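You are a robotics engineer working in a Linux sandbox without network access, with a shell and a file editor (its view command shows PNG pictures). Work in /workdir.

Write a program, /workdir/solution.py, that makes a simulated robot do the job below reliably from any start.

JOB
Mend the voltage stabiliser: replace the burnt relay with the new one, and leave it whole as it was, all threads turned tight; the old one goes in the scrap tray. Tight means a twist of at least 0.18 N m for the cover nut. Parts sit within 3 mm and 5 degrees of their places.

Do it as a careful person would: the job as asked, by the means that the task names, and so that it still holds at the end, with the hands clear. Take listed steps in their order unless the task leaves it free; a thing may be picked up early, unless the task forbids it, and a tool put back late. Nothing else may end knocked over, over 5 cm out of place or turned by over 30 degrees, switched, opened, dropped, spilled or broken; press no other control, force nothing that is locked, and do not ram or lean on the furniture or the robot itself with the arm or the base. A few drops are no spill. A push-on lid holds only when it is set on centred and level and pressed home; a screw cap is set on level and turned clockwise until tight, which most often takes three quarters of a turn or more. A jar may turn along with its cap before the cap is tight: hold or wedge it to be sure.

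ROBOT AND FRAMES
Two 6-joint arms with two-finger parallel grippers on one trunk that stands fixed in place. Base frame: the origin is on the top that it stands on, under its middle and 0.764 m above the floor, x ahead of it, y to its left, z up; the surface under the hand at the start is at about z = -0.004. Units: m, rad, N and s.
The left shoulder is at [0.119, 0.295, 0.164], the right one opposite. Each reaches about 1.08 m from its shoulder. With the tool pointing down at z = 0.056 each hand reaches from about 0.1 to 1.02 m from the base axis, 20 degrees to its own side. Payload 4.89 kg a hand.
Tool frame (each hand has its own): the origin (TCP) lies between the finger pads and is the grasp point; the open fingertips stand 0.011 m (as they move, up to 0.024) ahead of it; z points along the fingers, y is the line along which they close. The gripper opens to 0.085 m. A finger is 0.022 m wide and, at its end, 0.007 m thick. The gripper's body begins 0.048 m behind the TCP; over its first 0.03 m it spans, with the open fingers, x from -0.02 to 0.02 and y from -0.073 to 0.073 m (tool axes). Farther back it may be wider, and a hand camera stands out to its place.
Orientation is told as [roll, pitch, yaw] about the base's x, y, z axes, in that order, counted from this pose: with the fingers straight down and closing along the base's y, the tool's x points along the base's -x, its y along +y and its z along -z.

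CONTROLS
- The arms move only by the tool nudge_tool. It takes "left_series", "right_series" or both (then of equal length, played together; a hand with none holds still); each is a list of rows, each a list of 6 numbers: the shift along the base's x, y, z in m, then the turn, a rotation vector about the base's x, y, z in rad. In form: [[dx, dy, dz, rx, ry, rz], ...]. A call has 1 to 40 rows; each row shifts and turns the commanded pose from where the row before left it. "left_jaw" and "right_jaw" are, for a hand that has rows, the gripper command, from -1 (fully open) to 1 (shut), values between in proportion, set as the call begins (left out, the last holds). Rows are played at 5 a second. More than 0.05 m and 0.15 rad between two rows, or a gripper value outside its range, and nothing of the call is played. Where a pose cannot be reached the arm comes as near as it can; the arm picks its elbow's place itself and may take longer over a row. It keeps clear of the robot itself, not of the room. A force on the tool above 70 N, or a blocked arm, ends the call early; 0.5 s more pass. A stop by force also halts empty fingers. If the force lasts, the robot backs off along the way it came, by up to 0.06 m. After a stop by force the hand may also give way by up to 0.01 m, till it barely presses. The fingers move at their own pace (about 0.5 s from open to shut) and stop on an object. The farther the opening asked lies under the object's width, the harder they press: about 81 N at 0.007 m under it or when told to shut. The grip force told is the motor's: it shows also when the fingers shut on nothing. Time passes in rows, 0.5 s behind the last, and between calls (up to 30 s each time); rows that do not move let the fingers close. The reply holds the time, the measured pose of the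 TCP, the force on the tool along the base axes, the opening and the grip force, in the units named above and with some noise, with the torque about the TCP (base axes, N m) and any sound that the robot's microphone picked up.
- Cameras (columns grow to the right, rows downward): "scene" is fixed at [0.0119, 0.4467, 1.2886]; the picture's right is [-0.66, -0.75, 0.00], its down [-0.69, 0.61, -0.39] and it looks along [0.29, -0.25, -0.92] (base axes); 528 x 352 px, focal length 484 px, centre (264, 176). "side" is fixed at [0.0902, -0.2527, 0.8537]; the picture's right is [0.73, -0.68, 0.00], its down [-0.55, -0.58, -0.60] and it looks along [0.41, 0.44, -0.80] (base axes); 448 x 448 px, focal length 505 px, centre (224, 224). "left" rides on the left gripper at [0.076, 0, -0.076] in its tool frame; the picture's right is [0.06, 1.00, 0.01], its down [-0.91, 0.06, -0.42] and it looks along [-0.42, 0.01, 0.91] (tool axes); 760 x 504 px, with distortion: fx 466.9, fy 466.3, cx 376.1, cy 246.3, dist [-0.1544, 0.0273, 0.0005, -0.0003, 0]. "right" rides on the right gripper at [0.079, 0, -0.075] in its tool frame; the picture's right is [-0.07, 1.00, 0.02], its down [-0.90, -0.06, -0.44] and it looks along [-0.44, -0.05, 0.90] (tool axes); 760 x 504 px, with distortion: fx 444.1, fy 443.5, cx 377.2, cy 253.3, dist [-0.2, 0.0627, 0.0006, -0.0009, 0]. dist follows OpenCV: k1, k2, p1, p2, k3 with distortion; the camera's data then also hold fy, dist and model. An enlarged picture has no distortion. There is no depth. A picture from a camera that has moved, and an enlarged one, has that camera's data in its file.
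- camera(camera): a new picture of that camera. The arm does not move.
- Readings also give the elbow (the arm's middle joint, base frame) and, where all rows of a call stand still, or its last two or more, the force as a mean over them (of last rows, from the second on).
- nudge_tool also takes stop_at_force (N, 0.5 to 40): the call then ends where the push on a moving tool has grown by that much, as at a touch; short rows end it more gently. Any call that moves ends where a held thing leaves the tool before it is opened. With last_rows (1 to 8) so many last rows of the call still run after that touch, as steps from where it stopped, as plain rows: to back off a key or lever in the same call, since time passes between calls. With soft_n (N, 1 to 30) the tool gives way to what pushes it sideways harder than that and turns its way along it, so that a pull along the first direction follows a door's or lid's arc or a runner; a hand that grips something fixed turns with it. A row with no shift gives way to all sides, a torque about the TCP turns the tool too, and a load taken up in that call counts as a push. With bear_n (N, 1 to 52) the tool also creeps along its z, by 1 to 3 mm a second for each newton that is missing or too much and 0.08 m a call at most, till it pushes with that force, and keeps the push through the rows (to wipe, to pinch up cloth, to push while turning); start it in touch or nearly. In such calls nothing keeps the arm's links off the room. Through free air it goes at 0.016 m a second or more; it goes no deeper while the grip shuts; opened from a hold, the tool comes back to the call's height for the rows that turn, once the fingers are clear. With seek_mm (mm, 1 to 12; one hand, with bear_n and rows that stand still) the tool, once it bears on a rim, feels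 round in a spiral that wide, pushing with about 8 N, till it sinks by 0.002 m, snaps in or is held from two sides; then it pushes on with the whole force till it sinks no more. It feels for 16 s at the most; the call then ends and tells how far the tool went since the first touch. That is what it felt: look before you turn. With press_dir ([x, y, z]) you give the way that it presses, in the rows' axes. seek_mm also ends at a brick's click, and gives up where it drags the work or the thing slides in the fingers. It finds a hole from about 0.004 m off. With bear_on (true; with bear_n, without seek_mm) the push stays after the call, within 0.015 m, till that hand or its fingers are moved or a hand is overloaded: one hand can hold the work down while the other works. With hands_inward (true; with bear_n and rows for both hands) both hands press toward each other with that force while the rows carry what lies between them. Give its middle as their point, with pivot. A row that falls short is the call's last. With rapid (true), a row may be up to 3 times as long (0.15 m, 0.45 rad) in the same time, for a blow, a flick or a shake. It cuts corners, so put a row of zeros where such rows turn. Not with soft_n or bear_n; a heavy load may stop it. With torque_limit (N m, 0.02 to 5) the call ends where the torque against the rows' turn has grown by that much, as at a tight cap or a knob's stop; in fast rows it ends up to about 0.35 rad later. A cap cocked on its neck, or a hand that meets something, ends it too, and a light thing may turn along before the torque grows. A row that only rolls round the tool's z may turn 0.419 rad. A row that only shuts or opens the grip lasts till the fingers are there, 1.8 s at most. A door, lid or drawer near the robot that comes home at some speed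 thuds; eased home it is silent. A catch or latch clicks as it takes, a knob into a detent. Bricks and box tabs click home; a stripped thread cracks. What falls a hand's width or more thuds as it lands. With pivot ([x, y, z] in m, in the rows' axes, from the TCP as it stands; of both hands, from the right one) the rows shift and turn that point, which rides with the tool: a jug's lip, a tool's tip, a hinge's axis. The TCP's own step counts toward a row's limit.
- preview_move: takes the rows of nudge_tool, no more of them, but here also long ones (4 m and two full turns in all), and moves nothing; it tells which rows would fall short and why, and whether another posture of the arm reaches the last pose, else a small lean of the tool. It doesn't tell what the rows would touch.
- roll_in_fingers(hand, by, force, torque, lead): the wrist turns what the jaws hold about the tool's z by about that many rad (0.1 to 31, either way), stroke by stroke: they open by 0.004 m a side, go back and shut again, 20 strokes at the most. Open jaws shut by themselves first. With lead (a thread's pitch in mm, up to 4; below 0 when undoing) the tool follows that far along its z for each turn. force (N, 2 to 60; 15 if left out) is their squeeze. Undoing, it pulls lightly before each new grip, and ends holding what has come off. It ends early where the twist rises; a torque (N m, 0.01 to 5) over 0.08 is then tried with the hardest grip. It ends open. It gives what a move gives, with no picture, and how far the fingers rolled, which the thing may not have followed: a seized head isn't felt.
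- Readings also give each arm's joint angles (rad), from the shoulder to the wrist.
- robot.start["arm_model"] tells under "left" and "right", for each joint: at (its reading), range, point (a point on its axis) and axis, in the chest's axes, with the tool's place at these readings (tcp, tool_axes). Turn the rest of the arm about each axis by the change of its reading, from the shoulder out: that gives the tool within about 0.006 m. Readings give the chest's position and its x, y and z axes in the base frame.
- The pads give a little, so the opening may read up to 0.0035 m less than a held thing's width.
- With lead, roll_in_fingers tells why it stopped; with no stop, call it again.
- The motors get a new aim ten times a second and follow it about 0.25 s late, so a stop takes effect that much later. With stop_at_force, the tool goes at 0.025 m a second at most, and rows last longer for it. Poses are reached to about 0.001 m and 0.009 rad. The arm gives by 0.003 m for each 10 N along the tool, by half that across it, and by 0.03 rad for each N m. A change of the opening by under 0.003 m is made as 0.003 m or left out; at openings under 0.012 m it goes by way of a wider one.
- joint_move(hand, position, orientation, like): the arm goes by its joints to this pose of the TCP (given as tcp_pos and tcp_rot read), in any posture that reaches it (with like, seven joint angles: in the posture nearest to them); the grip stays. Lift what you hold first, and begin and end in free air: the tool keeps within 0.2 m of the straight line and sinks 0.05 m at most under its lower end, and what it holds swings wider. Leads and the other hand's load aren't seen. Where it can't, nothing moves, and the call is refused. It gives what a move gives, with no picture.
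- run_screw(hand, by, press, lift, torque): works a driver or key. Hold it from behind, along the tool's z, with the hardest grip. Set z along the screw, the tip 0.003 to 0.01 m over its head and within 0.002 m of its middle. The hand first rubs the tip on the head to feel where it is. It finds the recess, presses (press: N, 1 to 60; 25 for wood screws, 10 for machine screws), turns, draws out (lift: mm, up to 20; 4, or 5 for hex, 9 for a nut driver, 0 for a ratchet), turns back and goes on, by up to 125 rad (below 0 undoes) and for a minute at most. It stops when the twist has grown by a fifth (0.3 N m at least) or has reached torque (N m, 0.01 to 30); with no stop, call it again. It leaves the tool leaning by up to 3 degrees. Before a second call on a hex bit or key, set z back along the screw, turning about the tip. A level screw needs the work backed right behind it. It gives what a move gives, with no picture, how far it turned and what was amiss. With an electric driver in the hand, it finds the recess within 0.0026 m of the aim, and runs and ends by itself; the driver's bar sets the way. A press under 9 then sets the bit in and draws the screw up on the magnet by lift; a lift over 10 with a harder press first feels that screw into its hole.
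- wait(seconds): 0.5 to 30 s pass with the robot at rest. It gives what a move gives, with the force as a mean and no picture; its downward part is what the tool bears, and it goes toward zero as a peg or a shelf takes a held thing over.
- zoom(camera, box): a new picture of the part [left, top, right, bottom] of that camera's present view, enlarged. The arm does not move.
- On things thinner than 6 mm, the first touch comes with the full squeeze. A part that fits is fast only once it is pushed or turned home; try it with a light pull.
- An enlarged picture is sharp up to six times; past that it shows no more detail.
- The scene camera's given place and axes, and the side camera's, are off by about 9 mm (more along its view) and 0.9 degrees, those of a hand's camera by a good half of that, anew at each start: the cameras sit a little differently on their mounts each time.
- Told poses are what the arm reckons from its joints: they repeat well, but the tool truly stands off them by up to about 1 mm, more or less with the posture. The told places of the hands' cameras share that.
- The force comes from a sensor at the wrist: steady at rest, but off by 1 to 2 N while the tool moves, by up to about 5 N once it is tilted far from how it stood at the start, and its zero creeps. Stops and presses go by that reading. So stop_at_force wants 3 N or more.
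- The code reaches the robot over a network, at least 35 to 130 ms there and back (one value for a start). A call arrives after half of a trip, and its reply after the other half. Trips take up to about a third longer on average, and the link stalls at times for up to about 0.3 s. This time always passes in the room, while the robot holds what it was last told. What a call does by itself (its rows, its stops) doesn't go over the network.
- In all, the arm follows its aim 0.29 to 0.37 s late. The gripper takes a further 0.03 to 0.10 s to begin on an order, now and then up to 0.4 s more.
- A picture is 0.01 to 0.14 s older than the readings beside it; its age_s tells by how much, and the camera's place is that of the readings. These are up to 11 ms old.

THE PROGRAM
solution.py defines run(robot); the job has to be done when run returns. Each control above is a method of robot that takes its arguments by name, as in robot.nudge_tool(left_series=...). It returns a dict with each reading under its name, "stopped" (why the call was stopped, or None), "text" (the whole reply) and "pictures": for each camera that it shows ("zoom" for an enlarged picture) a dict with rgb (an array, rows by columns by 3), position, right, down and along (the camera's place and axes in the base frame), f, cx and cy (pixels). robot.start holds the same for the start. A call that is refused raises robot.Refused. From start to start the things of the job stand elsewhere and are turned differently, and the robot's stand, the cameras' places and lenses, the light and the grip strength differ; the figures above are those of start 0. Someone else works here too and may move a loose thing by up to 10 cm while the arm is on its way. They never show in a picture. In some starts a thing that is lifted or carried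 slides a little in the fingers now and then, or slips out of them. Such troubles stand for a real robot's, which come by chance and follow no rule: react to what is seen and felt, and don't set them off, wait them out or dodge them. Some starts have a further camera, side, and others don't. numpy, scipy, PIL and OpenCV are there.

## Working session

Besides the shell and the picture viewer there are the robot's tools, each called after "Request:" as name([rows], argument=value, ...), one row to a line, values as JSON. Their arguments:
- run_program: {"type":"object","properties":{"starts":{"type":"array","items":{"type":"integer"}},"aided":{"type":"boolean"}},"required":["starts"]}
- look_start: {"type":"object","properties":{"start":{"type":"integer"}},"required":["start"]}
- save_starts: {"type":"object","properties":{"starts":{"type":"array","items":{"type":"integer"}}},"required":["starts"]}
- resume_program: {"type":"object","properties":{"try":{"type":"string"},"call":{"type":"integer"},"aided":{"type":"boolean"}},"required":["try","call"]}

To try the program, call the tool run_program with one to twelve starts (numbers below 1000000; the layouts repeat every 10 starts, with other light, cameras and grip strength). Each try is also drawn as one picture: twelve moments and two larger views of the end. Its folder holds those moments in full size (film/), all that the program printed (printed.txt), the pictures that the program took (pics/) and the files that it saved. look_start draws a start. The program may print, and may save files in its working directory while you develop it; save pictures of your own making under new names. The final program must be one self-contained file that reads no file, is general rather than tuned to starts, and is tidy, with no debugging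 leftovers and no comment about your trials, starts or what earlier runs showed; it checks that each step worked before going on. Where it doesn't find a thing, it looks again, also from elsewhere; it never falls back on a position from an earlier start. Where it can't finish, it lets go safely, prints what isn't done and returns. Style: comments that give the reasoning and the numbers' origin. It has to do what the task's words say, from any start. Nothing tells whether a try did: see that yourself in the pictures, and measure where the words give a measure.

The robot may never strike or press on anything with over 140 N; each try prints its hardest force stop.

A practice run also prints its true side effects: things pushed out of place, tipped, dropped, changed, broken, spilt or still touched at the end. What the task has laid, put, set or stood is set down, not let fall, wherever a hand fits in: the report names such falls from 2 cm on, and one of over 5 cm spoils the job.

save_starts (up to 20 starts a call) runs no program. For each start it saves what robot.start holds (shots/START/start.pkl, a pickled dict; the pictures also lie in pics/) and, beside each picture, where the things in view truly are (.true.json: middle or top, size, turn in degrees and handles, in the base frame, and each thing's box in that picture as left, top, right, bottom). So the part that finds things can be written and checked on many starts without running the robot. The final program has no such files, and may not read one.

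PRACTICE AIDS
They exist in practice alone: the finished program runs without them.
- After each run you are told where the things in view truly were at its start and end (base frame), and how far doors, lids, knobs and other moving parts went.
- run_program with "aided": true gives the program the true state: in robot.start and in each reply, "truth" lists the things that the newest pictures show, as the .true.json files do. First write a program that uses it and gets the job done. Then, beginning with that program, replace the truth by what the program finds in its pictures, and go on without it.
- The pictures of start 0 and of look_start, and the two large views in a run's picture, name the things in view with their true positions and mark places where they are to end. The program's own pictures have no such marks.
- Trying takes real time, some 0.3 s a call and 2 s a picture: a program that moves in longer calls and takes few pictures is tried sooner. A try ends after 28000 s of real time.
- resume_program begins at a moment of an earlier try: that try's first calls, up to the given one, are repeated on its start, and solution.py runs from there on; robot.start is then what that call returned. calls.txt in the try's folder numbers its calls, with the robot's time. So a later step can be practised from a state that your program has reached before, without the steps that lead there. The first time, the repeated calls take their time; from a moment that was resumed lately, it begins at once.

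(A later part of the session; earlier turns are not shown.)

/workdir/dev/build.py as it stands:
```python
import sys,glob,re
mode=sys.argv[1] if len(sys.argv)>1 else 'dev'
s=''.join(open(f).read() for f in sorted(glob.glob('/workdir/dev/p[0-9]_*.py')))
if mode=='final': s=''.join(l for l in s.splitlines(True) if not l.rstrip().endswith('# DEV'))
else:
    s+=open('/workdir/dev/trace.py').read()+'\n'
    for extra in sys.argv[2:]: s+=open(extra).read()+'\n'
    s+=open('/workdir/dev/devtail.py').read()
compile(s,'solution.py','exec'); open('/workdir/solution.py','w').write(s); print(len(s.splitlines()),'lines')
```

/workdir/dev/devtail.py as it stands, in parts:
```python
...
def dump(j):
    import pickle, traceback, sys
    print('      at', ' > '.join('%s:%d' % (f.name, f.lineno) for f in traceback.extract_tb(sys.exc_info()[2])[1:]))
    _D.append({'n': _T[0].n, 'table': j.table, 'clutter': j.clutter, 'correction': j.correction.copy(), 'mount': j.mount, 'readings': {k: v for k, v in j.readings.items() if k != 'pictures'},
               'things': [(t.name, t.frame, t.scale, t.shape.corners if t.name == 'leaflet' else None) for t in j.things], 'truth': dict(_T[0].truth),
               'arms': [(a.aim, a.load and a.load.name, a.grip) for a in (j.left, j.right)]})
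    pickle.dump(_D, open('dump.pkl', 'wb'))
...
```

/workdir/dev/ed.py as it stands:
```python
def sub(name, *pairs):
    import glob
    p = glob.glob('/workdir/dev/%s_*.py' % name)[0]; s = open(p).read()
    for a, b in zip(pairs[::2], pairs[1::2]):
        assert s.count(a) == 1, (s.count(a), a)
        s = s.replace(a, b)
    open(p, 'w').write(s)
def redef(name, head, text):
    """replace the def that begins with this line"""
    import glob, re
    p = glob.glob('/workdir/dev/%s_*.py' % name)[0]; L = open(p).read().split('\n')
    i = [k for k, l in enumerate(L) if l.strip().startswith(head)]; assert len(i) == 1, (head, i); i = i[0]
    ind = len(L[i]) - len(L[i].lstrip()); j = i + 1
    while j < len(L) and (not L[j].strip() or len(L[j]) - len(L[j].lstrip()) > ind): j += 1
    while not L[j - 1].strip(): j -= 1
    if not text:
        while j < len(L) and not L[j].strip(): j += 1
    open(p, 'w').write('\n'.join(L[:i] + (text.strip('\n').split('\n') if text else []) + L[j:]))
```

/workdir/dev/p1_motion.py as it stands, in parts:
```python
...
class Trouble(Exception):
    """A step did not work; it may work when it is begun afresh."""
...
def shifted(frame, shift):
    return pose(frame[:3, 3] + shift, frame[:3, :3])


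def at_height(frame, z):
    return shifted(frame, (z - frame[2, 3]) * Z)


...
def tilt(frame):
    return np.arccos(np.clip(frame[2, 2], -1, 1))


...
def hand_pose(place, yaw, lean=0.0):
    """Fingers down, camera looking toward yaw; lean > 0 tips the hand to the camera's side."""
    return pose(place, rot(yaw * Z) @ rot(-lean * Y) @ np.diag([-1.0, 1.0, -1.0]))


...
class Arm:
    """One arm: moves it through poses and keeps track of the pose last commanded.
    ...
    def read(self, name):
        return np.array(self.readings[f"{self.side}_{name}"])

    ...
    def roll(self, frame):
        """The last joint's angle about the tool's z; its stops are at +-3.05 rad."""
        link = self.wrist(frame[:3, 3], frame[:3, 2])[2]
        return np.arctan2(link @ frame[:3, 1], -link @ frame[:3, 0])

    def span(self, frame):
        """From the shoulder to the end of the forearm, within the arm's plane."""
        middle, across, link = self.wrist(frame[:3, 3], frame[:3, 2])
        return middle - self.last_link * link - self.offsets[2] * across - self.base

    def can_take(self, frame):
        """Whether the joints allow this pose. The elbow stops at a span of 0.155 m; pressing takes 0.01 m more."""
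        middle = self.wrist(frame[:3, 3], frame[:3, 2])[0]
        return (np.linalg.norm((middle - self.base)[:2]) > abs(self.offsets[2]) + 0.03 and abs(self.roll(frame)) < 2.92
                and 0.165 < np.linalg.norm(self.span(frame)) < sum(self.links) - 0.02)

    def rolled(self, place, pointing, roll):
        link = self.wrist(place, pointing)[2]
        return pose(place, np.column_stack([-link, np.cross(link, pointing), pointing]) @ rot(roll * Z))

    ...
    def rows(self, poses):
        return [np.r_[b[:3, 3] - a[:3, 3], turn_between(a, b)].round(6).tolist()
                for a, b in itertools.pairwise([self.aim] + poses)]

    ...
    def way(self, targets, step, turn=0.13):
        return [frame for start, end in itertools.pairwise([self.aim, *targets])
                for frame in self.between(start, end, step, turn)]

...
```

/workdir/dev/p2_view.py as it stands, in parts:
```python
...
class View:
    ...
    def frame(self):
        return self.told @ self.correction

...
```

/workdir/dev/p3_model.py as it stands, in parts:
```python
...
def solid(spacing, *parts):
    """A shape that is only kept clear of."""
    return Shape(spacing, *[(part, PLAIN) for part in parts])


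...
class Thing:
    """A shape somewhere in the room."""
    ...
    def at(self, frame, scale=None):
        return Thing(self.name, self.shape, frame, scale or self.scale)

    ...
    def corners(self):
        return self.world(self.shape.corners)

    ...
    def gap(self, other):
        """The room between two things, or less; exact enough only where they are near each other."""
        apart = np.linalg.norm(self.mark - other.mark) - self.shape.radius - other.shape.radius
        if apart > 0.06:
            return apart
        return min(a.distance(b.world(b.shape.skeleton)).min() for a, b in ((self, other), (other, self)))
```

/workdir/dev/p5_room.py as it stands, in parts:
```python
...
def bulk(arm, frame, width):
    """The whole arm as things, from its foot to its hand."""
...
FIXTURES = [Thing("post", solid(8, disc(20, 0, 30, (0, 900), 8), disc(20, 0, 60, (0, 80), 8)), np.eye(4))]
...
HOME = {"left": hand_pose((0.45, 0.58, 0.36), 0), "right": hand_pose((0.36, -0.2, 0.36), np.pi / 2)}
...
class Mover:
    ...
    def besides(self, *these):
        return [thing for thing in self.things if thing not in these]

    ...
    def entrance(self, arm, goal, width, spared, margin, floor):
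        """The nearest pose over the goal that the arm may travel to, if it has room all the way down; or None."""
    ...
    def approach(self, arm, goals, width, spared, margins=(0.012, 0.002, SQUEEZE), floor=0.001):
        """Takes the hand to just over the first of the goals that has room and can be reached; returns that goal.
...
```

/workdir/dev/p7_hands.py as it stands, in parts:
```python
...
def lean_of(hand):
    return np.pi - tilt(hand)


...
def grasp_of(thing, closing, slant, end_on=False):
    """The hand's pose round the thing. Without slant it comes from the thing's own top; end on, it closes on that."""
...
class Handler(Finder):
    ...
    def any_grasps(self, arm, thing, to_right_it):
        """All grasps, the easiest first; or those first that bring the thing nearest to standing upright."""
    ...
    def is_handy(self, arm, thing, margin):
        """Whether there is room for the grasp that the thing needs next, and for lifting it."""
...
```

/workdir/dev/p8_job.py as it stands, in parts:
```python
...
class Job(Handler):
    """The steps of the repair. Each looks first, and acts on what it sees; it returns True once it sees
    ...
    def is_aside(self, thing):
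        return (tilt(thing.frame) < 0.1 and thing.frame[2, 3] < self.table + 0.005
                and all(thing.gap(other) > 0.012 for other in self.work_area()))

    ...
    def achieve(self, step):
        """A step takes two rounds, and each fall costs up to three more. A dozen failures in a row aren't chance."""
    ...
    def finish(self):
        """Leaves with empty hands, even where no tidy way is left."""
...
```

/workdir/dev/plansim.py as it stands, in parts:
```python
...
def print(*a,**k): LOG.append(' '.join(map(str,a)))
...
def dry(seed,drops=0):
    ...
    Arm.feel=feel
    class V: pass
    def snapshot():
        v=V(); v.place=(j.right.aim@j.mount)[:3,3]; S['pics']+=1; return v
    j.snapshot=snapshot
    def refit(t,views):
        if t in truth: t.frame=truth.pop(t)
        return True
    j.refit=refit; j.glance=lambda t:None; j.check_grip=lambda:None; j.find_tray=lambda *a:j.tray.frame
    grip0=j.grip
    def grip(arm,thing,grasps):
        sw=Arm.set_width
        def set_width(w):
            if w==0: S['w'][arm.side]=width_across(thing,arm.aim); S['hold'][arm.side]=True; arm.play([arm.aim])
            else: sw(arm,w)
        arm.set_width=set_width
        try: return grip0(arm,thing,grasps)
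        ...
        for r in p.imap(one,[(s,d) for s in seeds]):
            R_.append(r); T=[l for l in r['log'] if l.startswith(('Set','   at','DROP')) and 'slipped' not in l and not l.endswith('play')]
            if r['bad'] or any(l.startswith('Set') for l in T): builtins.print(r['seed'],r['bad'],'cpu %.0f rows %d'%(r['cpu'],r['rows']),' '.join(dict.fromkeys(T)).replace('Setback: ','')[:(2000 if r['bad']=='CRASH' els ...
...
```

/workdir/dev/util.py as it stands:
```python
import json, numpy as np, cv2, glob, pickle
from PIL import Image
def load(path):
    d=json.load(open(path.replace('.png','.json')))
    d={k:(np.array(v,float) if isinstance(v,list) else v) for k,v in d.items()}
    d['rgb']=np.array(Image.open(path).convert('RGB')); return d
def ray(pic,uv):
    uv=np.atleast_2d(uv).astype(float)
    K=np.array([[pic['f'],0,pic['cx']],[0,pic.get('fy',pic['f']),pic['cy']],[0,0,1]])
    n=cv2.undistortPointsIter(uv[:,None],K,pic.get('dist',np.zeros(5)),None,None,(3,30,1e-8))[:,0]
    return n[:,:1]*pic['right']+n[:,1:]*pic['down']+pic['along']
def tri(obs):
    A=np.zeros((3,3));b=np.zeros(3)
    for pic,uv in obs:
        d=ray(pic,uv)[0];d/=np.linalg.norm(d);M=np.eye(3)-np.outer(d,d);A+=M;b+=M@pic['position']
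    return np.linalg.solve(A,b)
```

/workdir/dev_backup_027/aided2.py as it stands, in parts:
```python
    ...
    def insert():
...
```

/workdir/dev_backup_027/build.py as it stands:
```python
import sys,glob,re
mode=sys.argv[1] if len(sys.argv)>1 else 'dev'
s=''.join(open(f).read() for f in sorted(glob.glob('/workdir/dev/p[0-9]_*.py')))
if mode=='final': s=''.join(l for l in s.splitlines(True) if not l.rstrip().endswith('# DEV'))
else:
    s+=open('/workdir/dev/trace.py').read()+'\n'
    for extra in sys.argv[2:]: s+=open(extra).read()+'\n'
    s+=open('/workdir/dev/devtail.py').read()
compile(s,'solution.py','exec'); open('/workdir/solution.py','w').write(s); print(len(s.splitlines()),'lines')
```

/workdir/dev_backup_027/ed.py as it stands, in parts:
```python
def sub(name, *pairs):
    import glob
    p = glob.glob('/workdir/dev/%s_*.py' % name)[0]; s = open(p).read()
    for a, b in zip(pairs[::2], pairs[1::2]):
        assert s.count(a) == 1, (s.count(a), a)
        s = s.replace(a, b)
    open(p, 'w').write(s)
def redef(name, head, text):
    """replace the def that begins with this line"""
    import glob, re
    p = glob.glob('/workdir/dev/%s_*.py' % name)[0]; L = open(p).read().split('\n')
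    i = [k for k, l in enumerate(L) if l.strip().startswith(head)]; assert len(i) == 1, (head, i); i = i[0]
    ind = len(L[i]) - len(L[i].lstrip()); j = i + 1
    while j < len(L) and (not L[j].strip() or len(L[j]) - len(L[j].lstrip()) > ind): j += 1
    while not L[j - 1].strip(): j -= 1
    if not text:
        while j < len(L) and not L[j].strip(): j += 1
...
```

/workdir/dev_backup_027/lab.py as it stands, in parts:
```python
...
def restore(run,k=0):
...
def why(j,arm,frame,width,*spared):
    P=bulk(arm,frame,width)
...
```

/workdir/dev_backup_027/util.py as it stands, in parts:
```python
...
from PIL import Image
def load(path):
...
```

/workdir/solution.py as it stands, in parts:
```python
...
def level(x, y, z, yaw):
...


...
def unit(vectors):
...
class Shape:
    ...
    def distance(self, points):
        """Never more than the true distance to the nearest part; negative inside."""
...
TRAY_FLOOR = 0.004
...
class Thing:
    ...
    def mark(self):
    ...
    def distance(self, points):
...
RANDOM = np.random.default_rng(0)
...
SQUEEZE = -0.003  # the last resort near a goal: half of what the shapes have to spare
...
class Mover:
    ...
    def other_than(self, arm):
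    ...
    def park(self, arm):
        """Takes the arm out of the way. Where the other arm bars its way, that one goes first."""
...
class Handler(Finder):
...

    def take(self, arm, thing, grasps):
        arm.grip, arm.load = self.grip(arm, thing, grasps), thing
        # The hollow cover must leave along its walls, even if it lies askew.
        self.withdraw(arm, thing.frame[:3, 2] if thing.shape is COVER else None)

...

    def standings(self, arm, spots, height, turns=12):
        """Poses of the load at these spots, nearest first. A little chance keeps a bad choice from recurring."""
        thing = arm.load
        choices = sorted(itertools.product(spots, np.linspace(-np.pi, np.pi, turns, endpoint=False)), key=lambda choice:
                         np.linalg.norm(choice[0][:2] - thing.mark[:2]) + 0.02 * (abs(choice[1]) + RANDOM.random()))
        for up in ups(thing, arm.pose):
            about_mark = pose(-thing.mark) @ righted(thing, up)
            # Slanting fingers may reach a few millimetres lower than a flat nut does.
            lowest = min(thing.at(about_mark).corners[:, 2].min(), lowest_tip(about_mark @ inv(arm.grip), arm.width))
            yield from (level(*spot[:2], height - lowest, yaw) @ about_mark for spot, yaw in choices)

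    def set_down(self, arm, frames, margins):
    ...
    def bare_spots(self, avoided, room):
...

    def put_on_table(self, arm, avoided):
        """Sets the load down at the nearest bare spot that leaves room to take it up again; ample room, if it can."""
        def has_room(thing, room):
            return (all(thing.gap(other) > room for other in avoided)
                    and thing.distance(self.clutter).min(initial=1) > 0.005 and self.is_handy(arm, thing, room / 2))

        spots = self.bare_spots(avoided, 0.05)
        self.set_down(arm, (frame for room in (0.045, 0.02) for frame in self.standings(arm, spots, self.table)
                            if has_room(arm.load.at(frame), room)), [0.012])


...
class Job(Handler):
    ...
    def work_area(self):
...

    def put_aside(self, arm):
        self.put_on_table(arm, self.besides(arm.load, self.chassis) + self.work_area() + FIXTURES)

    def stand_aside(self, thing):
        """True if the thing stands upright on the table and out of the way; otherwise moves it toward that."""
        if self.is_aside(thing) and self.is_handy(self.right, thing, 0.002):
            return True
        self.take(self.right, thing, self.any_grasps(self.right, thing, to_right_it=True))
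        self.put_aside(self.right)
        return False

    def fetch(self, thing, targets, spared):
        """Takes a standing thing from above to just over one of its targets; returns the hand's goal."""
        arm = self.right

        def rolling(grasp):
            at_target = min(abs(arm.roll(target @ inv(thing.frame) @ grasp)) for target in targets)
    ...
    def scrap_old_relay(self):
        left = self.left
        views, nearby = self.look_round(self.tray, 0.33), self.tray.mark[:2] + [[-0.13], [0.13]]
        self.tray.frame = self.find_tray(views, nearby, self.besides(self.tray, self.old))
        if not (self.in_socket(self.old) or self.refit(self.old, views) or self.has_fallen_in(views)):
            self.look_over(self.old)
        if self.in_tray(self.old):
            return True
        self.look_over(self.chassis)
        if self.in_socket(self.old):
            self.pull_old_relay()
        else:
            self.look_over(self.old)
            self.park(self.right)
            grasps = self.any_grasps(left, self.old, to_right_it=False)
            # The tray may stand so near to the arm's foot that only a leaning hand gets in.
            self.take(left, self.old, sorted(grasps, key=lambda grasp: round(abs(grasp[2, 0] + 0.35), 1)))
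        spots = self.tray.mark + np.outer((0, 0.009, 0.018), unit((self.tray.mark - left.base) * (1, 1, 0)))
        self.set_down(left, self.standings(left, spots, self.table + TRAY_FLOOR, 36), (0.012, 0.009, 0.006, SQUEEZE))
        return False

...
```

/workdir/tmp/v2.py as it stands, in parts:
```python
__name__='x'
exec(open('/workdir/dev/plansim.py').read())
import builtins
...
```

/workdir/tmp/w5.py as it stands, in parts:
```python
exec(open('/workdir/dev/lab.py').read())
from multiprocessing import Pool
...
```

View /workdir/runs/034_start26/film.png

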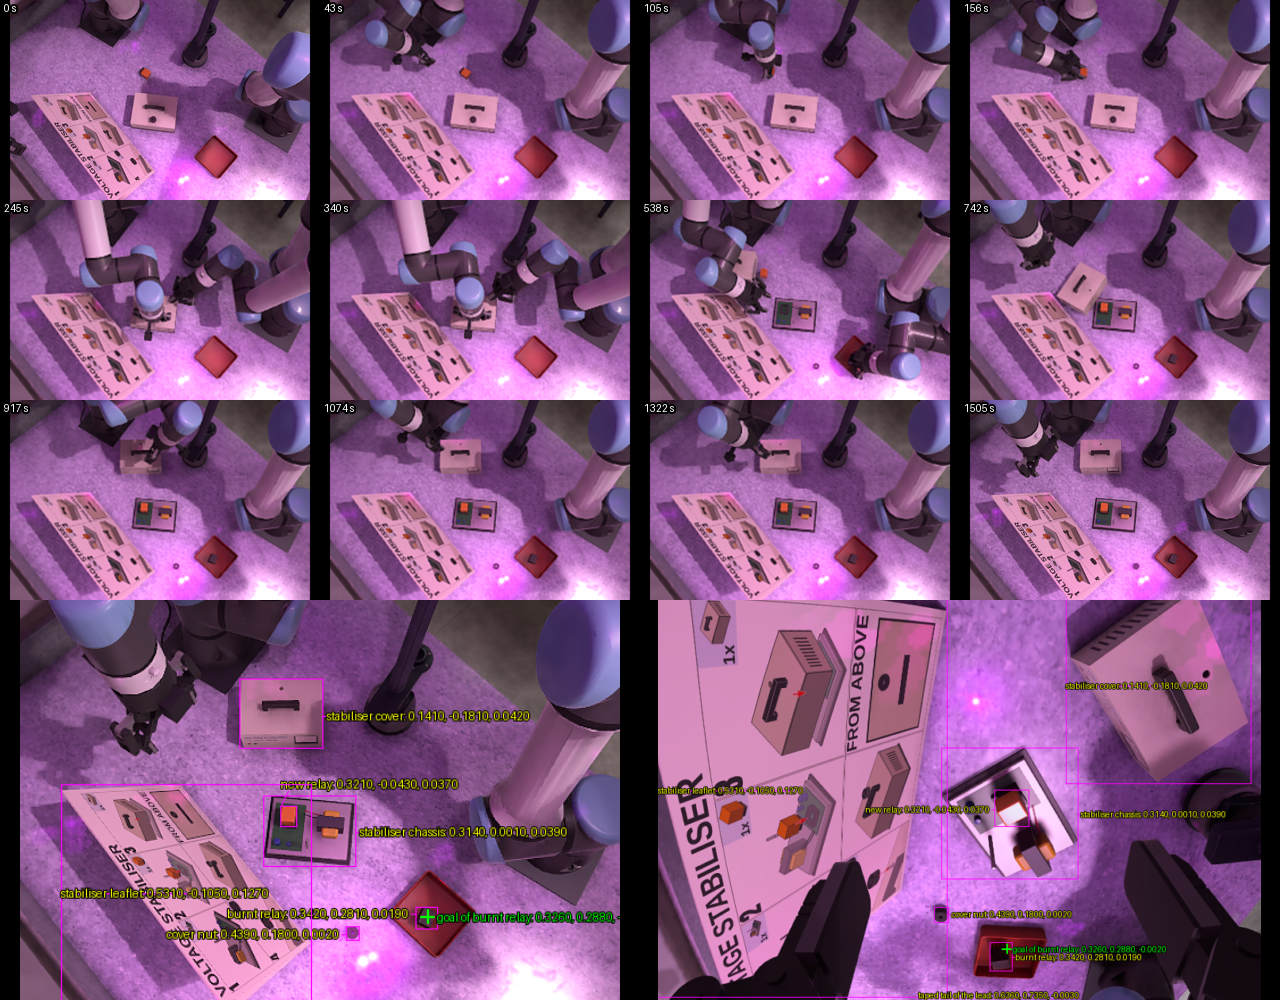

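```bash
cd /workdir && cat > tmp/w1.py <<'E'
exec(open('/workdir/dev/lab.py').read())
j=restore('/workdir/runs/034_start26',5)
for arm in (j.right,j.left):
    print(arm.side, arm.aim[:3,3])
    for g in j.any_grasps(arm,j.cover,True)+[grasp_of(j.cover,c,s) for c in (0,np.pi) for s in np.radians([35,-35,45,-45])]:
        print(' lean %.2f'%lean_of(g), g[:3,2], [why(j,arm,shifted(g,h*Z),0.031,j.cover) for h in (0,0.05)], 'span %.3f'%np.linalg.norm(arm.span(g)))
E
python tmp/w1.py; grep -v "^   " runs/034_start26/trace.txt | grep "fall short" | cut -c1-130 | sed 's/#[0-9]* //' | sort | uniq -c | sort -rn | head -5;  grep -n "fall short" runs/034_start26/trace.txt | head -2 | cut -c1-80
```

```text
right [ 0.16 -0.11  0.21]
 lean 0.00 [-0. -0. -1.] ['hand7-new relay 80 hand7-post 94 own [ 91  86  79 145  59] low 77', 'arm6-leaflet 117 hand7-post 118 own [ 91  87  79 144  59] low 127'] span 0.210
 lean 0.00 [-0. -0. -1.] ['hand7-post 73 hand7-new relay 80 own [ 91  86  79 145  59] low 77', 'hand7-post 73 arm6-leaflet 117 own [ 91  87  79 144  59] low 127'] span 0.210
 lean 0.35 [ 0.19 -0.28 -0.94] ['hand7-post 28 arm6-post 46 own [100  97 116 142  40] low 74', 'hand7-post 33 arm6-post 46 own [ 91  98 125 141  37] low 124'] span 0.254
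 lean 0.35 [-0.19  0.28 -0.94] ['arm6-leaflet 72 hand7-new relay 82 own [ 74  19  40 144  57] low 74', 'hand7-post 91 hand7-arm2 92 own [ 86  14  39 139  57] low 124'] span 0.185
 lean 0.35 [-0.19  0.28 -0.94] ['arm6-leaflet 72 hand7-new relay 82 own [ 74  19  40 144  57] low 74', 'hand7-arm2 92 arm6-leaflet 94 own [ 86  14  39 139  57] low 124'] span 0.185
 lean 0.35 [ 0.19 -0.28 -0.94] ['hand7-post 28 arm6-post 46 own [100 103 116 142  60] low 74', 'hand7-post 28 arm6-post 46 own [ 91  98 125 141  59] low 124'] span 0.254
 lean 0.61 [-0.32  0.48 -0.82] ['hand7-new relay 81 hand7-chassis 103 own [ 65 -21  15 135  62] low 73', 'arm6-leaflet 70 hand7-new relay 114 own [ 74 -20  11 126  61] low 123'] span 0.179
 lean 0.61 [ 0.32 -0.48 -0.82] ['hand7-post -27 arm6-post -8 own [100 102 149 139  25] low 73', 'hand7-post -27 arm6-post -8 own [ 71 100 153 137  22] low 123'] span 0.293
 lean 0.79 [-0.39  0.59 -0.71] ['hand7-new relay 79 arm5-leaflet 98 own [ 65 -32  13 129  58] low 73', 'hand7-new relay 110 arm5-leaflet 118 own [ 65 -32 -10 118  60] low 123'] span 0.177
 lean 0.79 [ 0.39 -0.59 -0.71] ['hand7-post -42 arm6-post -30 own [100 101 170 137  17] low 73', 'arm6-post -36 hand7-post -34 own [ 78 104 170 133  13] low 123'] span 0.320
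 lean 0.61 [ 0.32 -0.48 -0.82] ['hand7-post -27 arm6-post -8 own [100 104 149 139  59] low 73', 'hand7-post -27 arm6-post -8 own [ 71 100 153 137  58] low 123'] span 0.293
 lean 0.61 [-0.32  0.48 -0.82] ['hand7-new relay 81 hand7-chassis 103 own [ 65 -21  15 135  62] low 73', 'arm6-leaflet 70 hand7-post 109 own [ 74 -20  11 126  61] low 123'] span 0.179
 lean 0.79 [ 0.39 -0.59 -0.71] ['hand7-post -42 arm6-post -30 own [100 101 170 137  56] low 73', 'arm6-post -36 hand7-post -34 own [ 78 104 170 133  45] low 123'] span 0.320
 lean 0.79 [-0.39  0.59 -0.71] ['hand7-new relay 79 arm5-leaflet 98 own [ 65 -32  13 129  58] low 73', 'hand7-new relay 110 arm5-leaflet 118 own [ 65 -32 -10 118  60] low 123'] span 0.177
left [0.45 0.58 0.36]
 lean 0.00 [-0. -0. -1.] ['arm6-hand -42 arm5-hand -37 own [307 238  76 144  59] low 77', 'arm5-hand -39 arm4-arm6 -38 own [324 250  84 145  59] low 127'] span 0.519
 lean 0.00 [-0. -0. -1.] ['arm6-hand -42 arm5-hand -37 own [307 238  76 144  59] low 77', 'arm5-hand -39 arm4-arm6 -38 own [324 250  84 145  59] low 127'] span 0.519
 lean 0.35 [-0.19  0.28 -0.94] ['arm4-arm6 -31 arm6-hand -15 own [363 298 110 139  57] low 74', 'arm6-arm5 -39 arm5-arm5 -29 own [378 308 114 135  61] low 124'] span 0.607
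 lean 0.35 [ 0.19 -0.28 -0.94] ['arm5-hand -35 hand7-hand -34 own [245 175 220 126  60] low 74', 'arm5-hand -36 arm5-post -32 own [263 187 230 133  56] low 124'] span 0.434
 lean 0.35 [ 0.19 -0.28 -0.94] ['arm5-hand -35 hand7-hand -34 own [245 175 220 126  60] low 74', 'arm5-hand -36 arm5-post -32 own [263 187 230 133  56] low 124'] span 0.434
 lean 0.35 [-0.19  0.28 -0.94] ['no bulk (roll 2.96)', 'no bulk (roll 2.96)'] span 0.607
 lean 0.61 [-0.32  0.48 -0.82] ['no bulk (roll 2.99)', 'no bulk (roll 2.99)'] span 0.669
 lean 0.61 [ 0.32 -0.48 -0.82] ['hand7-hand -42 arm6-post -37 own [199 131 183  94  67] low 73', 'hand7-hand -40 arm5-hand -39 own [217 141 189 106  63] low 123'] span 0.382
 lean 0.79 [-0.39  0.59 -0.71] ['no bulk (roll 3.02)', 'no bulk (roll 3.02)'] span 0.707
 lean 0.79 [ 0.39 -0.59 -0.71] ['hand7-post -42 arm6-post -32 own [171 105 168  64  72] low 73', 'hand7-hand -42 arm6-post -40 own [187 114 171  79  68] low 123'] span 0.358
 lean 0.61 [ 0.32 -0.48 -0.82] ['hand7-hand -42 arm6-post -37 own [199 131 183  94  67] low 73', 'hand7-hand -40 arm5-hand -39 own [217 141 189 106  63] low 123'] span 0.382
 lean 0.61 [-0.32  0.48 -0.82] ['arm4-arm6 -24 arm4-hand 2 own [399 338 127 123  58] low 73', 'arm6-arm4 -31 arm6-arm5 -25 own [412 346 129 117  57] low 123'] span 0.669
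 lean 0.79 [ 0.39 -0.59 -0.71] ['hand7-post -42 arm6-post -32 own [171 105 168  64  72] low 73', 'hand7-hand -42 arm6-post -40 own [187 114 171  79  68] low 123'] span 0.358
 lean 0.79 [-0.39  0.59 -0.71] ['arm3-post -27 arm4-arm6 -21 own [418 361 135 108  56] low 73', 'arm3-post -26 arm4-arm6 -18 own [429 367 135 100  54] low 123'] span 0.707
     92 preview right hand would fall short: row 15 (row 15: the arm would meet the robot's body; short by 0.06 m and 0.0 rad;
     44 preview right hand would fall short: row 15 (row 15: the arm would meet the robot's body; short by 0.059 m and 0.0 rad
     42 preview right hand would fall short: row 6 (row 6: the arm would meet the robot's body; short by 0.06 m and 0.0 rad; n
     40 preview right hand would fall short: row 8 (row 8: the arm would meet the robot's body; short by 0.06 m and 0.0 rad; n
     40 preview right hand would fall short: row 7 (row 7: the arm would meet the robot's body; short by 0.06 m and 0.0 rad; n
467:#498 preview right hand would fall short: row 15 (row 15: the arm would meet
468:#499 preview right hand would fall short: row 15 (row 15: the arm would meet
```

```bash
cd /workdir && sed -n 462,475p runs/034_start26/trace.txt | cut -c1-200; grep "fall short" runs/034_start26/trace.txt | grep -o "(row [0-9]*: [^;]*" | sed 's/(row [0-9]*: //' | sort | uniq -c; for f in runs/02[3-8]*/trace.txt runs/034*/trace.txt; do n=$(grep -c "fall short" $f); [ $n -gt 0 ] && echo -n "${f:5:11}:$n "; done
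cat > dev/exp13.py <<'E'
# practice: map where the robot itself refuses to go
def run(robot):
    readings = dict(robot.start); a = Arm(robot, 'right', readings); out = []
    def ask(frame):
        over = at_height(frame, 0.25)
        return robot._r.preview_move(right_series=a.rows(a.way([over, frame], 0.15, 0.5)))['text']
    out.append(ask(hand_pose((0.137, -0.184, 0.097), np.radians(124))))
    out.append(ask(hand_pose((0.137, -0.184, 0.097), np.radians(-56))))
    for z in (0.097, 0.03):
        out.append('z %.3f' % z)
        for y in np.arange(-0.3, 0.11, 0.05):
            row = ''
            for x in (0.1, 0.12, 0.14, 0.16, 0.18, 0.2, 0.23):
                f = a.rolled(np.array([x, y, z]), -Z, 0.0)
                if not a.can_take(f): row += ' c'; continue
                t = ask(f); row += ' .' if 'every row' in t else ' B' if 'body' in t else ' ?'
            out.append('%5.2f %s' % (y, row))
    _b.print('\n'.join(out))
E
python dev/build.py dev dev/exp13.py
```

```text
#492 t960 nudge r [0.1891, -0.2364, 0.2058] [-0.002, -0.398, 2.477] F [-0.7, 0.9, 0.7] T [-0.13, -0.07, 0.06] w 0.0851 0.1   
#493 t962 nudge r [0.1892, -0.2364, 0.2058] [-0.002, -0.398, 2.475] F [-0.5, 1.1, 0.8] T [-0.16, -0.04, 0.06] w 0.0851 0.1   
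#495 preview every row is in reach
#496 t964 nudge r [0.2081, -0.2145, 0.2056] [0.002, -0.4, 2.878] F [-1.2, 0.8, 0.5] T [-0.1, -0.14, 0.04] w 0.0851 0.0   
   refit cover 0.78 263 @[ 142 -181   42] tilt 0 ERR [ 0.7 -0.2 -0.2] yaw -0.1 truetilt 0
#498 preview right hand would fall short: row 15 (row 15: the arm would meet the robot's body; short by 0.06 m and 0.017 ra
#499 preview right hand would fall short: row 15 (row 15: the arm would meet the robot's body; short by 0.06 m and 0.017 ra
#500 preview right hand would fall short: row 15 (row 15: the arm would meet the robot's body; short by 0.06 m and 0.017 ra
#501 preview right hand would fall short: row 12, 13, 14, 15 (row 12: the arm would meet the robot's body; short by 0.001 m
#502 preview right hand would fall short: row 12, 13, 14, 15 (row 12: the arm would meet the robot's body; short by 0.006 m
#503 preview right hand would fall short: row 12, 13, 14, 15 (row 12: the arm would meet the robot's body; short by 0.004 m
#504 preview right hand would fall short: row 14, 15 (row 14: the arm would meet the robot's body; short by 0.004 m and 0.1
#505 preview right hand would fall short: row 15 (row 15: the arm would meet the robot's body; short by 0.06 m and 0.0 rad;
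#506 preview right hand would fall short: row 15 (row 15: the arm would meet the robot's body; short by 0.06 m and 0.017 ra
    540 the arm would meet the robot's body
023_start24:1 024_start36:2 026_start16:11 028_start46:12 034_start26:540 034_start46:12 1806 lines
```

Request:
resume_program(try="034_start26", call=478)

```text
start 26: the program ran to its end; ended at 946 s after 104 calls; force stops 0; side effects: none; picture: runs/035_start26/film.png
truly, at the start (base frame, m): stabiliser chassis middle [0.313, 0.001, 0.039], turned -64.0 degrees; stabiliser cover middle [0.313, 0.0, 0.049], turned -64.0 degrees; new relay middle [0.187, -0.133, 0.007], turned -95.0 degrees; cover nut middle [0.348, 0.018, 0.08], turned -64.0 degrees; scrap top [0.326, 0.288, -0.002], turned -100.0 degrees; stabiliser leaflet middle [0.531, -0.105, 0.127], turned -106.0 degrees; white lamp wire middle [0.842, 0.597, 0.205]; scrap tray middle [0.326, 0.288, 0.009], turned -100.0 degrees
truly, at the end (base frame, m): stabiliser chassis middle [0.314, 0.001, 0.039], turned -62.0 degrees; stabiliser cover middle [0.141, -0.181, 0.042], turned 124.0 degrees; new relay middle [0.321, -0.043, 0.037], turned 117.0 degrees; cover nut middle [0.439, 0.18, 0.002], turned 8.0 degrees; burnt relay middle [0.342, 0.281, 0.019], turned -82.0 degrees; scrap top [0.326, 0.288, -0.002], turned -100.0 degrees; stabiliser leaflet middle [0.531, -0.105, 0.127], turned -106.0 degrees; white lamp wire middle [0.842, 0.597, 0.205]; taped tail of the lead middle [0.636, 0.735, -0.003]
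every row is in reach
every row is in reach
z 0.097
-0.30  c c c c B B B
-0.25  B B B B B . .
-0.20  . . . . . . .
-0.15  . . . . . . .
-0.10  . . . . . . .
-0.05  . . . . . . .
-0.00  . . . . . . .
 0.05  . . . . . . .
 0.10  . . . . . . .
z 0.030
-0.30  c c c c c c c
-0.25  c c c c c c c
-0.20  c c c c c c .
-0.15  . . . . . . .
-0.10  . . . . . . .
-0.05  . . . . . . .
-0.00  B . . . . . .
 0.05  . . . . . . .
 0.10  . . . . . . .
```

```bash
cd /workdir && cat > tmp/w2.py <<'E'
exec(open('/workdir/dev/lab.py').read())
np.set_printoptions(precision=3)
j=restore('/workdir/runs/034_start26',5); a=j.right; print(j.d['n'],a.aim[:3,3], j.is_aside(j.cover), j.is_handy(a,j.cover,0.002))
W=[]
def reaches(t): W.append(t); return False
a.reaches=reaches
gs=j.any_grasps(a,j.cover,True)
for g in gs:
    print(g[:3,3],g[:3,2],'roll %.2f'%a.roll(g),[ (e:=j.entrance(a,g,0.031,[j.cover],m,0.001)) is not None and e[:3,3] for m in (0.012,0.002,-0.003)])
try: j.approach(a,gs,0.031,[j.cover])
except NoRoom: pass
print(len(W))
for t in W[:2]:
    for f in t: print('  ',f[:3,3],f[:3,2],'roll %.2f'%a.roll(f),why(j,a,f,0.031,j.cover))
    print()
E
python tmp/w2.py
```

```text
476 [ 0.155 -0.106  0.206] True False
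[ 0.147 -0.178  0.095] [-0. -0. -1.] roll -1.48 [False, False, False]
[ 0.147 -0.178  0.095] [-0. -0. -1.] roll 1.66 [False, False, False]
[ 0.145 -0.175  0.094] [ 0.191 -0.284 -0.94 ] roll -1.13 [False, False, False]
[ 0.149 -0.181  0.094] [-0.191  0.284 -0.94 ] roll 1.19 [False, array([ 0.149, -0.181,  0.154]), array([ 0.149, -0.181,  0.154])]
[ 0.149 -0.181  0.094] [-0.191  0.284 -0.94 ] roll -1.95 [False, array([ 0.149, -0.181,  0.154]), array([ 0.149, -0.181,  0.154])]
[ 0.145 -0.175  0.094] [ 0.191 -0.284 -0.94 ] roll 2.01 [False, False, False]
0
```

```bash
cd /workdir && cat >> tmp/w2.py <<'E'
for g in gs:
    for h in (0,0.03,0.06):
        f=shifted(g,h*Z); P=bulk(a,f,0.031); print(h,a.can_take(f),[round(p.corners[:,1].min(),3) for p in P[1:5]])
j.right.aim=HOME['right']; j.readings['right_tcp_pos']=HOME['right'][:3,3]; j.readings['right_tcp_rot']=[0,0,np.pi/2]
l=j.left
for g in j.any_grasps(l,j.cover,True):
    print(g[:3,2],why(j,l,g,0.031,j.cover),[ (e:=j.entrance(l,g,0.031,[j.cover],m,0.001)) is not None for m in (0.012,0.002,-0.003)])
E
python tmp/w2.py | tail -25 | sed 's/np.float64//g'; ls runs | grep "start4$\|start24\|start34\|start44\|start14"; ls shots | wc -l; ls shots/14/pics
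```

```text
0
0 True [(-0.513), (-0.51), (-0.649), (-0.592)]
0.03 True [(-0.513), (-0.523), (-0.662), (-0.605)]
0.06 True [(-0.513), (-0.53), (-0.67), (-0.613)]
0 True [(-0.513), (-0.51), (-0.649), (-0.592)]
0.03 True [(-0.513), (-0.523), (-0.662), (-0.605)]
0.06 True [(-0.513), (-0.53), (-0.67), (-0.613)]
0 True [(-0.51), (-0.513), (-0.614), (-0.557)]
0.03 True [(-0.51), (-0.534), (-0.636), (-0.576)]
0.06 True [(-0.51), (-0.549), (-0.652), (-0.591)]
0 True [(-0.501), (-0.415), (-0.563), (-0.524)]
0.03 True [(-0.501), (-0.417), (-0.566), (-0.528)]
0.06 True [(-0.501), (-0.419), (-0.568), (-0.53)]
0 True [(-0.501), (-0.415), (-0.563), (-0.524)]
0.03 True [(-0.501), (-0.417), (-0.566), (-0.528)]
0.06 True [(-0.501), (-0.419), (-0.568), (-0.53)]
0 True [(-0.51), (-0.513), (-0.614), (-0.557)]
0.03 True [(-0.51), (-0.534), (-0.636), (-0.576)]
0.06 True [(-0.51), (-0.549), (-0.652), (-0.591)]
[-0. -0. -1.] hand7-arm1 19 arm6-post 24 own [307 238  76 144  59] low 77 [True, True, True]
[-0. -0. -1.] hand7-arm1 19 arm6-post 24 own [307 238  76 144  59] low 77 [True, True, True]
[-0.191  0.284 -0.94 ] arm5-hand 20 hand7-arm1 24 own [363 298 110 139  57] low 74 [False, False, False]
[ 0.191 -0.284 -0.94 ] arm6-post -31 arm5-post -27 own [245 175 220 126  60] low 74 [False, False, False]
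[ 0.191 -0.284 -0.94 ] arm6-post -31 arm5-post -27 own [245 175 220 126  60] low 74 [False, False, False]
[-0.191  0.284 -0.94 ] no bulk (roll 2.96) [False, False, False]
007_start4
008_start4
015_start14
020_start4
022_start4
023_start24
024_start34
026_start14
027_start14
028_start44
20
000_left.json
000_left.png
000_left.true.json
000_right.json
000_right.png
000_right.true.json
000_scene.json
000_scene.png
000_scene.true.json
000_side.json
000_side.png
000_side.true.json
```

```bash
cd /workdir && python - <<'E'
s=open('dev/plansim.py').read()
if 'MOVED' not in s:
    s=s.replace("""    j.refit=refit; j.glance=lambda t:None;""","""    S['moves']=int(os.environ.get('MOVES',0)); which=[j.new,j.cover,j.nut,j.new][seed%4]; S['skip']=(seed%4==3)
    def glance(t):
        if S['moves'] and t is which and t.corners[:,2].min()<j.table+0.003 and not (S['skip'] and tilt(t.frame)>0.5):
            for _ in range(200):
                a=rs.uniform(-3.2,3.2); f=shifted(t.frame,rs.uniform(0.06,0.1)*np.array([np.cos(a),np.sin(a),0]))
                if all(t.at(f).gap(o)>0.015 for o in j.besides(t)+FIXTURES+[bulk(b,b.aim,0)[0] for b in (j.left,j.right)]):
                    truth[t]=f; S['moves']-=1; print('DROP MOVED',t.name,t.frame[:2,3],f[:2,3],'gap %.3f %s'%min((t.at(f).gap(o),o.name) for o in j.besides(t))); raise Trouble('slipped')
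    j.refit=refit; j.glance=glance;""").replace("not l.endswith('play')","not l.endswith(('play','glance'))")
    open('dev/plansim.py','w').write(s)
E
grep -c MOVED dev/plansim.py; time MOVES=1 OMP_NUM_THREADS=1 timeout 560 python dev/plansim.py "range(56)" 0
```

```text
1
9 put_cover_on cpu 29 rows 3380 DROP MOVED cover [0.21 0.12] [0.16 0.19] gap 0.018 scrap tray the right hand has no room to get there.    at put_cover_on > stand_aside > take > grip > grip > approach
41 put_cover_on cpu 27 rows 3382 DROP MOVED cover [0.23 0.12] [0.16 0.16] gap 0.072 scrap tray the right hand has no room to get there.    at put_cover_on > stand_aside > take > grip > grip > approach
failed 2 of 56 cpu [17.34 21.41 28.73] rows [2409.5 2682.  3382. ] pics [ 63.  69. 111.]
real	8m35.492s
user	16m44.806s
sys	0m0.290s
```

```bash
cd /workdir && python - <<'E'
import sys; sys.path.insert(0,'dev')
from ed import *
sub('p7','    def take(self, arm, thing, grasps):','    def lift(self, arm, thing, grasps):',
'''    def standings(self, arm, spots, height, turns=12):
        """Poses of the load at these spots, nearest first. A little chance keeps a bad choice from recurring."""
        thing = arm.load
        choices = sorted(itertools.product(spots, np.linspace(-np.pi, np.pi, turns, endpoint=False)), key=lambda choice:
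                         np.linalg.norm(choice[0][:2] - thing.mark[:2]) + 0.02 * (abs(choice[1]) + RANDOM.random()))
''','''    def standings(self, arm, spots, costs, height, turns=12):
        """Poses of the load at these spots, cheapest first. A little chance keeps a bad choice from recurring."""
        thing = arm.load
        choices = sorted((cost + 0.02 * (abs(yaw) + RANDOM.random()), *spot[:2], yaw) for spot, cost in zip(spots, costs)
                         for yaw in np.linspace(-np.pi, np.pi, turns, endpoint=False))
''','''(level(*spot[:2], height - lowest, yaw) @ about_mark for spot, yaw in choices)''','''(level(x, y, height - lowest, yaw) @ about_mark for _, x, y, yaw in choices)''')
redef('p7','def put_on_table','''
    def put_on_table(self, arm, taker, avoided):
        """Sets the load down at a near, bare spot where the taker has room to get it; ample room, if it can."""
        def has_room(thing, room):
            return (all(thing.gap(other) > room for other in avoided)
                    and thing.distance(self.clutter).min(initial=1) > 0.005 and self.is_handy(taker, thing, room / 2))

        spots = self.bare_spots(avoided, 0.05)
        way, *from_feet = cdist([arm.load.mark[:2], self.left.base[:2], self.right.base[:2]], spots[:, :2])
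        # Within 0.29 m of an arm's foot its shoulder cramps both hands, so spots well outside of that are better.
        costs = way + 2 * np.maximum(0.39 - np.minimum(*from_feet), 0)
        self.set_down(arm, (frame for room in (0.045, 0.02) for frame in self.standings(arm, spots, costs, self.table)
                            if has_room(arm.load.at(frame), room)), [0.012])
''')
redef('p8','def put_aside','''
    def put_aside(self, arm):
        taker = self.left if arm.load is self.old else self.right
        self.put_on_table(arm, taker, self.besides(arm.load, self.chassis) + self.work_area() + FIXTURES)

    def take(self, arm, thing, grasps):
        """Lifts a loose thing. Where this hand has no room, the other brings it into the open for the next round."""
        try:
            self.lift(arm, thing, grasps)
        except NoRoom:
            helper = self.other_than(arm)
            self.park(arm)
            self.lift(helper, thing, self.any_grasps(helper, thing, to_right_it=False))
            self.put_aside(helper)
            raise
''')
sub('p8','''        spots = self.tray.mark + np.outer((0, 0.009, 0.018), unit((self.tray.mark - left.base) * (1, 1, 0)))
        self.set_down(left, self.standings(left, spots, self.table + TRAY_FLOOR, 36), (0.012, 0.009, 0.006, SQUEEZE))
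''','''        offsets = (0, 0.009, 0.018)
        spots = self.tray.mark + np.outer(offsets, unit((self.tray.mark - left.base) * (1, 1, 0)))
        frames = self.standings(left, spots, offsets, self.table + TRAY_FLOOR, turns=36)
        self.set_down(left, frames, (0.012, 0.009, 0.006, SQUEEZE))
''')
E
python dev/build.py final; awk 'length($0) > 120' solution.py; time MOVES=1 OMP_NUM_THREADS=1 timeout 560 python dev/plansim.py "[9,41]+list(range(1,160,4))" 0
```

```text
1729 lines
        choices = sorted((cost + 0.02 * (abs(yaw) + RANDOM.random()), *spot[:2], yaw) for spot, cost in zip(spots, costs)
9 None cpu 20 rows 2746 DROP MOVED cover [0.21 0.08] [0.16 0.15] gap 0.055 scrap tray the right hand has no room to get there.    at put_cover_on > stand_aside > take > lift > grip > grip > approach
9 None cpu 20 rows 2746 DROP MOVED cover [0.21 0.08] [0.16 0.15] gap 0.055 scrap tray the right hand has no room to get there.    at put_cover_on > stand_aside > take > lift > grip > grip > approach
89 None cpu 18 rows 2701 DROP MOVED cover [0.21 0.12] [0.17 0.18] gap 0.016 scrap tray the right hand has no room to get there.    at put_cover_on > stand_aside > take > lift > grip > grip > approach
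109 None cpu 19 rows 2717 DROP MOVED cover [0.21 0.12] [0.15 0.19] gap 0.028 scrap tray the right hand has no room to get there.    at put_cover_on > stand_aside > take > lift > grip > grip > approach
failed 0 of 42 cpu [17.2  20.33 21.46] rows [2482.  2716.6 2757. ] pics [64.5 69.  69. ]
real	6m11.965s
user	12m8.730s
sys	0m0.255s
```

```bash
cd /workdir && python - <<'E'
import sys; sys.path.insert(0,'dev')
from ed import *
sub('p7','''        choices = sorted((cost + 0.02 * (abs(yaw) + RANDOM.random()), *spot[:2], yaw) for spot, cost in zip(spots, costs)
                         for yaw in np.linspace(-np.pi, np.pi, turns, endpoint=False))
''','''        choices = sorted((cost + 0.02 * (abs(yaw) + RANDOM.random()), *spot[:2], yaw)
                         for spot, cost in zip(spots, costs) for yaw in np.linspace(-np.pi, np.pi, turns + 1)[1:])
''')
E
cat > dev/mkresume.py <<'E'
"""mkresume.py RUN K FIRST_STEP : hook that restores the job from a dump"""
import sys,pickle,base64
d=pickle.load(open('/workdir/runs/%s/dump.pkl'%sys.argv[1],'rb'))[int(sys.argv[2])]
e={k:d[k] for k in ('table','clutter','correction','mount','things','arms')}
open('/workdir/dev/res.py','w').write('''
import pickle as _p, base64 as _b64
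_E = _p.loads(_b64.b64decode(%r))
def _restore(j):
    j.table, j.clutter, j.mount = _E['table'], _E['clutter'], _E['mount']; j.correction[:] = _E['correction']
    by = {t.name: t for t in (j.chassis, j.cover, j.nut, j.old, j.new, j.tray)}
    for n, f, sc, c in _E['things']:
        t = by.get(n) or Thing(n, solid(4, c * 1000)); t.frame, t.scale = f, sc; j.things.append(t)
    for a, (aim, l, g) in zip((j.left, j.right), _E['arms']): a.load, a.grip = by.get(l), g
def run(robot):
    j = Job(robot); _restore(j)
    names = ['stand_new_relay_up','take_nut_off','take_cover_off','scrap_old_relay','plug_new_relay_in','put_cover_on','put_nut_on']
    ok = all(j.achieve(getattr(j, n)) for n in names[names.index(%r):]); j.finish()
    print('The stabiliser is mended' if ok else 'Not done')
'''%(base64.b64encode(pickle.dumps(e)),sys.argv[3])); print('call',d['n'])
E
python dev/mkresume.py 034_start26 5 put_cover_on && python dev/build.py dev dev/res.py
```

```text
call 476
1819 lines
```

Request:
resume_program(try="034_start26", call=478, aided=true)

```text
start 26: the program ran to its end; ended at 1050 s after 88 calls; force stops 0; side effects: none; picture: runs/036_start26/film.png
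truly, at the start (base frame, m): stabiliser chassis middle [0.313, 0.001, 0.039], turned -64.0 degrees; stabiliser cover middle [0.313, 0.0, 0.049], turned -64.0 degrees; new relay middle [0.187, -0.133, 0.007], turned -95.0 degrees; cover nut middle [0.348, 0.018, 0.08], turned -64.0 degrees; scrap top [0.326, 0.288, -0.002], turned -100.0 degrees; stabiliser leaflet middle [0.531, -0.105, 0.127], turned -106.0 degrees; white lamp wire middle [0.842, 0.597, 0.205]; scrap tray middle [0.326, 0.288, 0.009], turned -100.0 degrees
truly, at the end (base frame, m): stabiliser chassis middle [0.314, 0.001, 0.039], turned -62.0 degrees; stabiliser cover middle [0.155, -0.181, 0.042], turned 124.0 degrees; new relay middle [0.321, -0.043, 0.037], turned 117.0 degrees; cover nut middle [0.439, 0.18, 0.002], turned 8.0 degrees; burnt relay middle [0.342, 0.281, 0.019], turned -82.0 degrees; scrap top [0.326, 0.288, -0.002], turned -100.0 degrees; stabiliser leaflet middle [0.531, -0.105, 0.127], turned -106.0 degrees
Setback: the left hand has no room to get there. | Setback: the left hand has no room to get there. | Setback: the left hand has no room to get there. | Setback: the left hand has no room to get there. | Setback: the left hand has no room to get there. | Not done
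```

```bash
cd /workdir && grep -v "fall short" runs/036_start26/trace.txt | sed -n '14,40p' | cut -c1-200; cat > tmp/w3.py <<'E'
exec(open('/workdir/dev/lab.py').read())
np.set_printoptions(precision=3)
j=restore('/workdir/runs/036_start26',0) if 0 else None
E
```

```text
#18 t964 nudge r [0.2082, -0.2155, 0.2066] [0.007, -0.398, 2.875] F [-1.7, 0.7, 0.4] T [-0.08, -0.19, 0.03] w 0.0851 0.0   
   refit cover 0.78 263 @[ 142 -181   42] tilt 0 ERR [ 0.9 -0.1 -0.2] yaw -0.1 truetilt 0
#74 preview every row is in reach
#75 t985 nudge r [0.3583, -0.2013, 0.3605] [0.0, 0.004, 1.571] F [-0.2, 0.7, 0.0] T [-0.08, 0.02, 0.01] w 0.0851 0.1   
#76 preview every row is in reach
#77 t987 nudge l [0.4505, 0.5794, 0.3599] [-0.005, 0.002, 0.005] F [0.1, -0.1, 0.7] T [-0.01, 0.02, -0.02] w 0.0503 0.1   
#78 t989 nudge l [0.4505, 0.5794, 0.3599] [-0.005, 0.002, 0.005] F [0.2, -0.4, 0.8] T [0.05, 0.03, -0.01] w 0.0304 0.1 {'left_jaw': 0.281}  
#79 t996 nudge l [0.1464, -0.1783, 0.1707] [0.0, -0.004, -0.976] F [0.4, 0.1, 0.5] T [-0.03, 0.05, 0.0] w 0.0304 0.0   
#80 t1000 nudge l [0.1464, -0.1786, 0.096] [0.0, -0.004, -0.976] F [0.0, 0.1, 1.1] T [-0.01, 0.0, 0.01] w 0.0304 0.0 {'stop_at_force': 6}  
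#81 t1002 nudge l [0.1463, -0.1784, 0.0961] [0.0, -0.005, -0.976] F [0.3, 0.3, 1.1] T [0.34, 0.09, 0.02] w 0.0131 92.4 {'left_jaw': 1.0}  
#82 t1004 nudge l [0.1462, -0.178, 0.1252] [0.0, -0.004, -0.976] F [-0.2, -0.1, -1.3] T [0.0, -0.03, 0.0] w 0.0131 92.3   
#83 t1005 nudge l [0.1597, -0.1781, 0.1326] [0.0, -0.004, -0.976] F [-0.1, -0.1, -1.6] T [-0.01, -0.01, -0.01] w 0.0131 92.2 {'stop_at_force': 6}  
Setback: the left hand has no room to get there.
      at put_cover_on:1589 > stand_aside:1397 > take:1390 > put_aside:1380 > put_on_table:1289 > set_down:1254 > approach:971
Setback: the left hand has no room to get there.
      at free_hands:1374 > put_aside:1380 > put_on_table:1289 > set_down:1254 > approach:971
Setback: the left hand has no room to get there.
      at free_hands:1374 > put_aside:1380 > put_on_table:1289 > set_down:1254 > approach:971
Setback: the left hand has no room to get there.
      at free_hands:1374 > put_aside:1380 > put_on_table:1289 > set_down:1254 > approach:971
Setback: the left hand has no room to get there.
      at free_hands:1374 > put_aside:1380 > put_on_table:1289 > set_down:1254 > approach:971
Setback: the left hand has no room to get there.
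      at free_hands:1374 > put_aside:1380 > put_on_table:1289 > set_down:1254 > approach:971
Setback: the left hand has no room to get there.
      at free_hands:1374 > put_aside:1380 > put_on_table:1289 > set_down:1254 > approach:971
Setback: the left hand has no room to get there.
```

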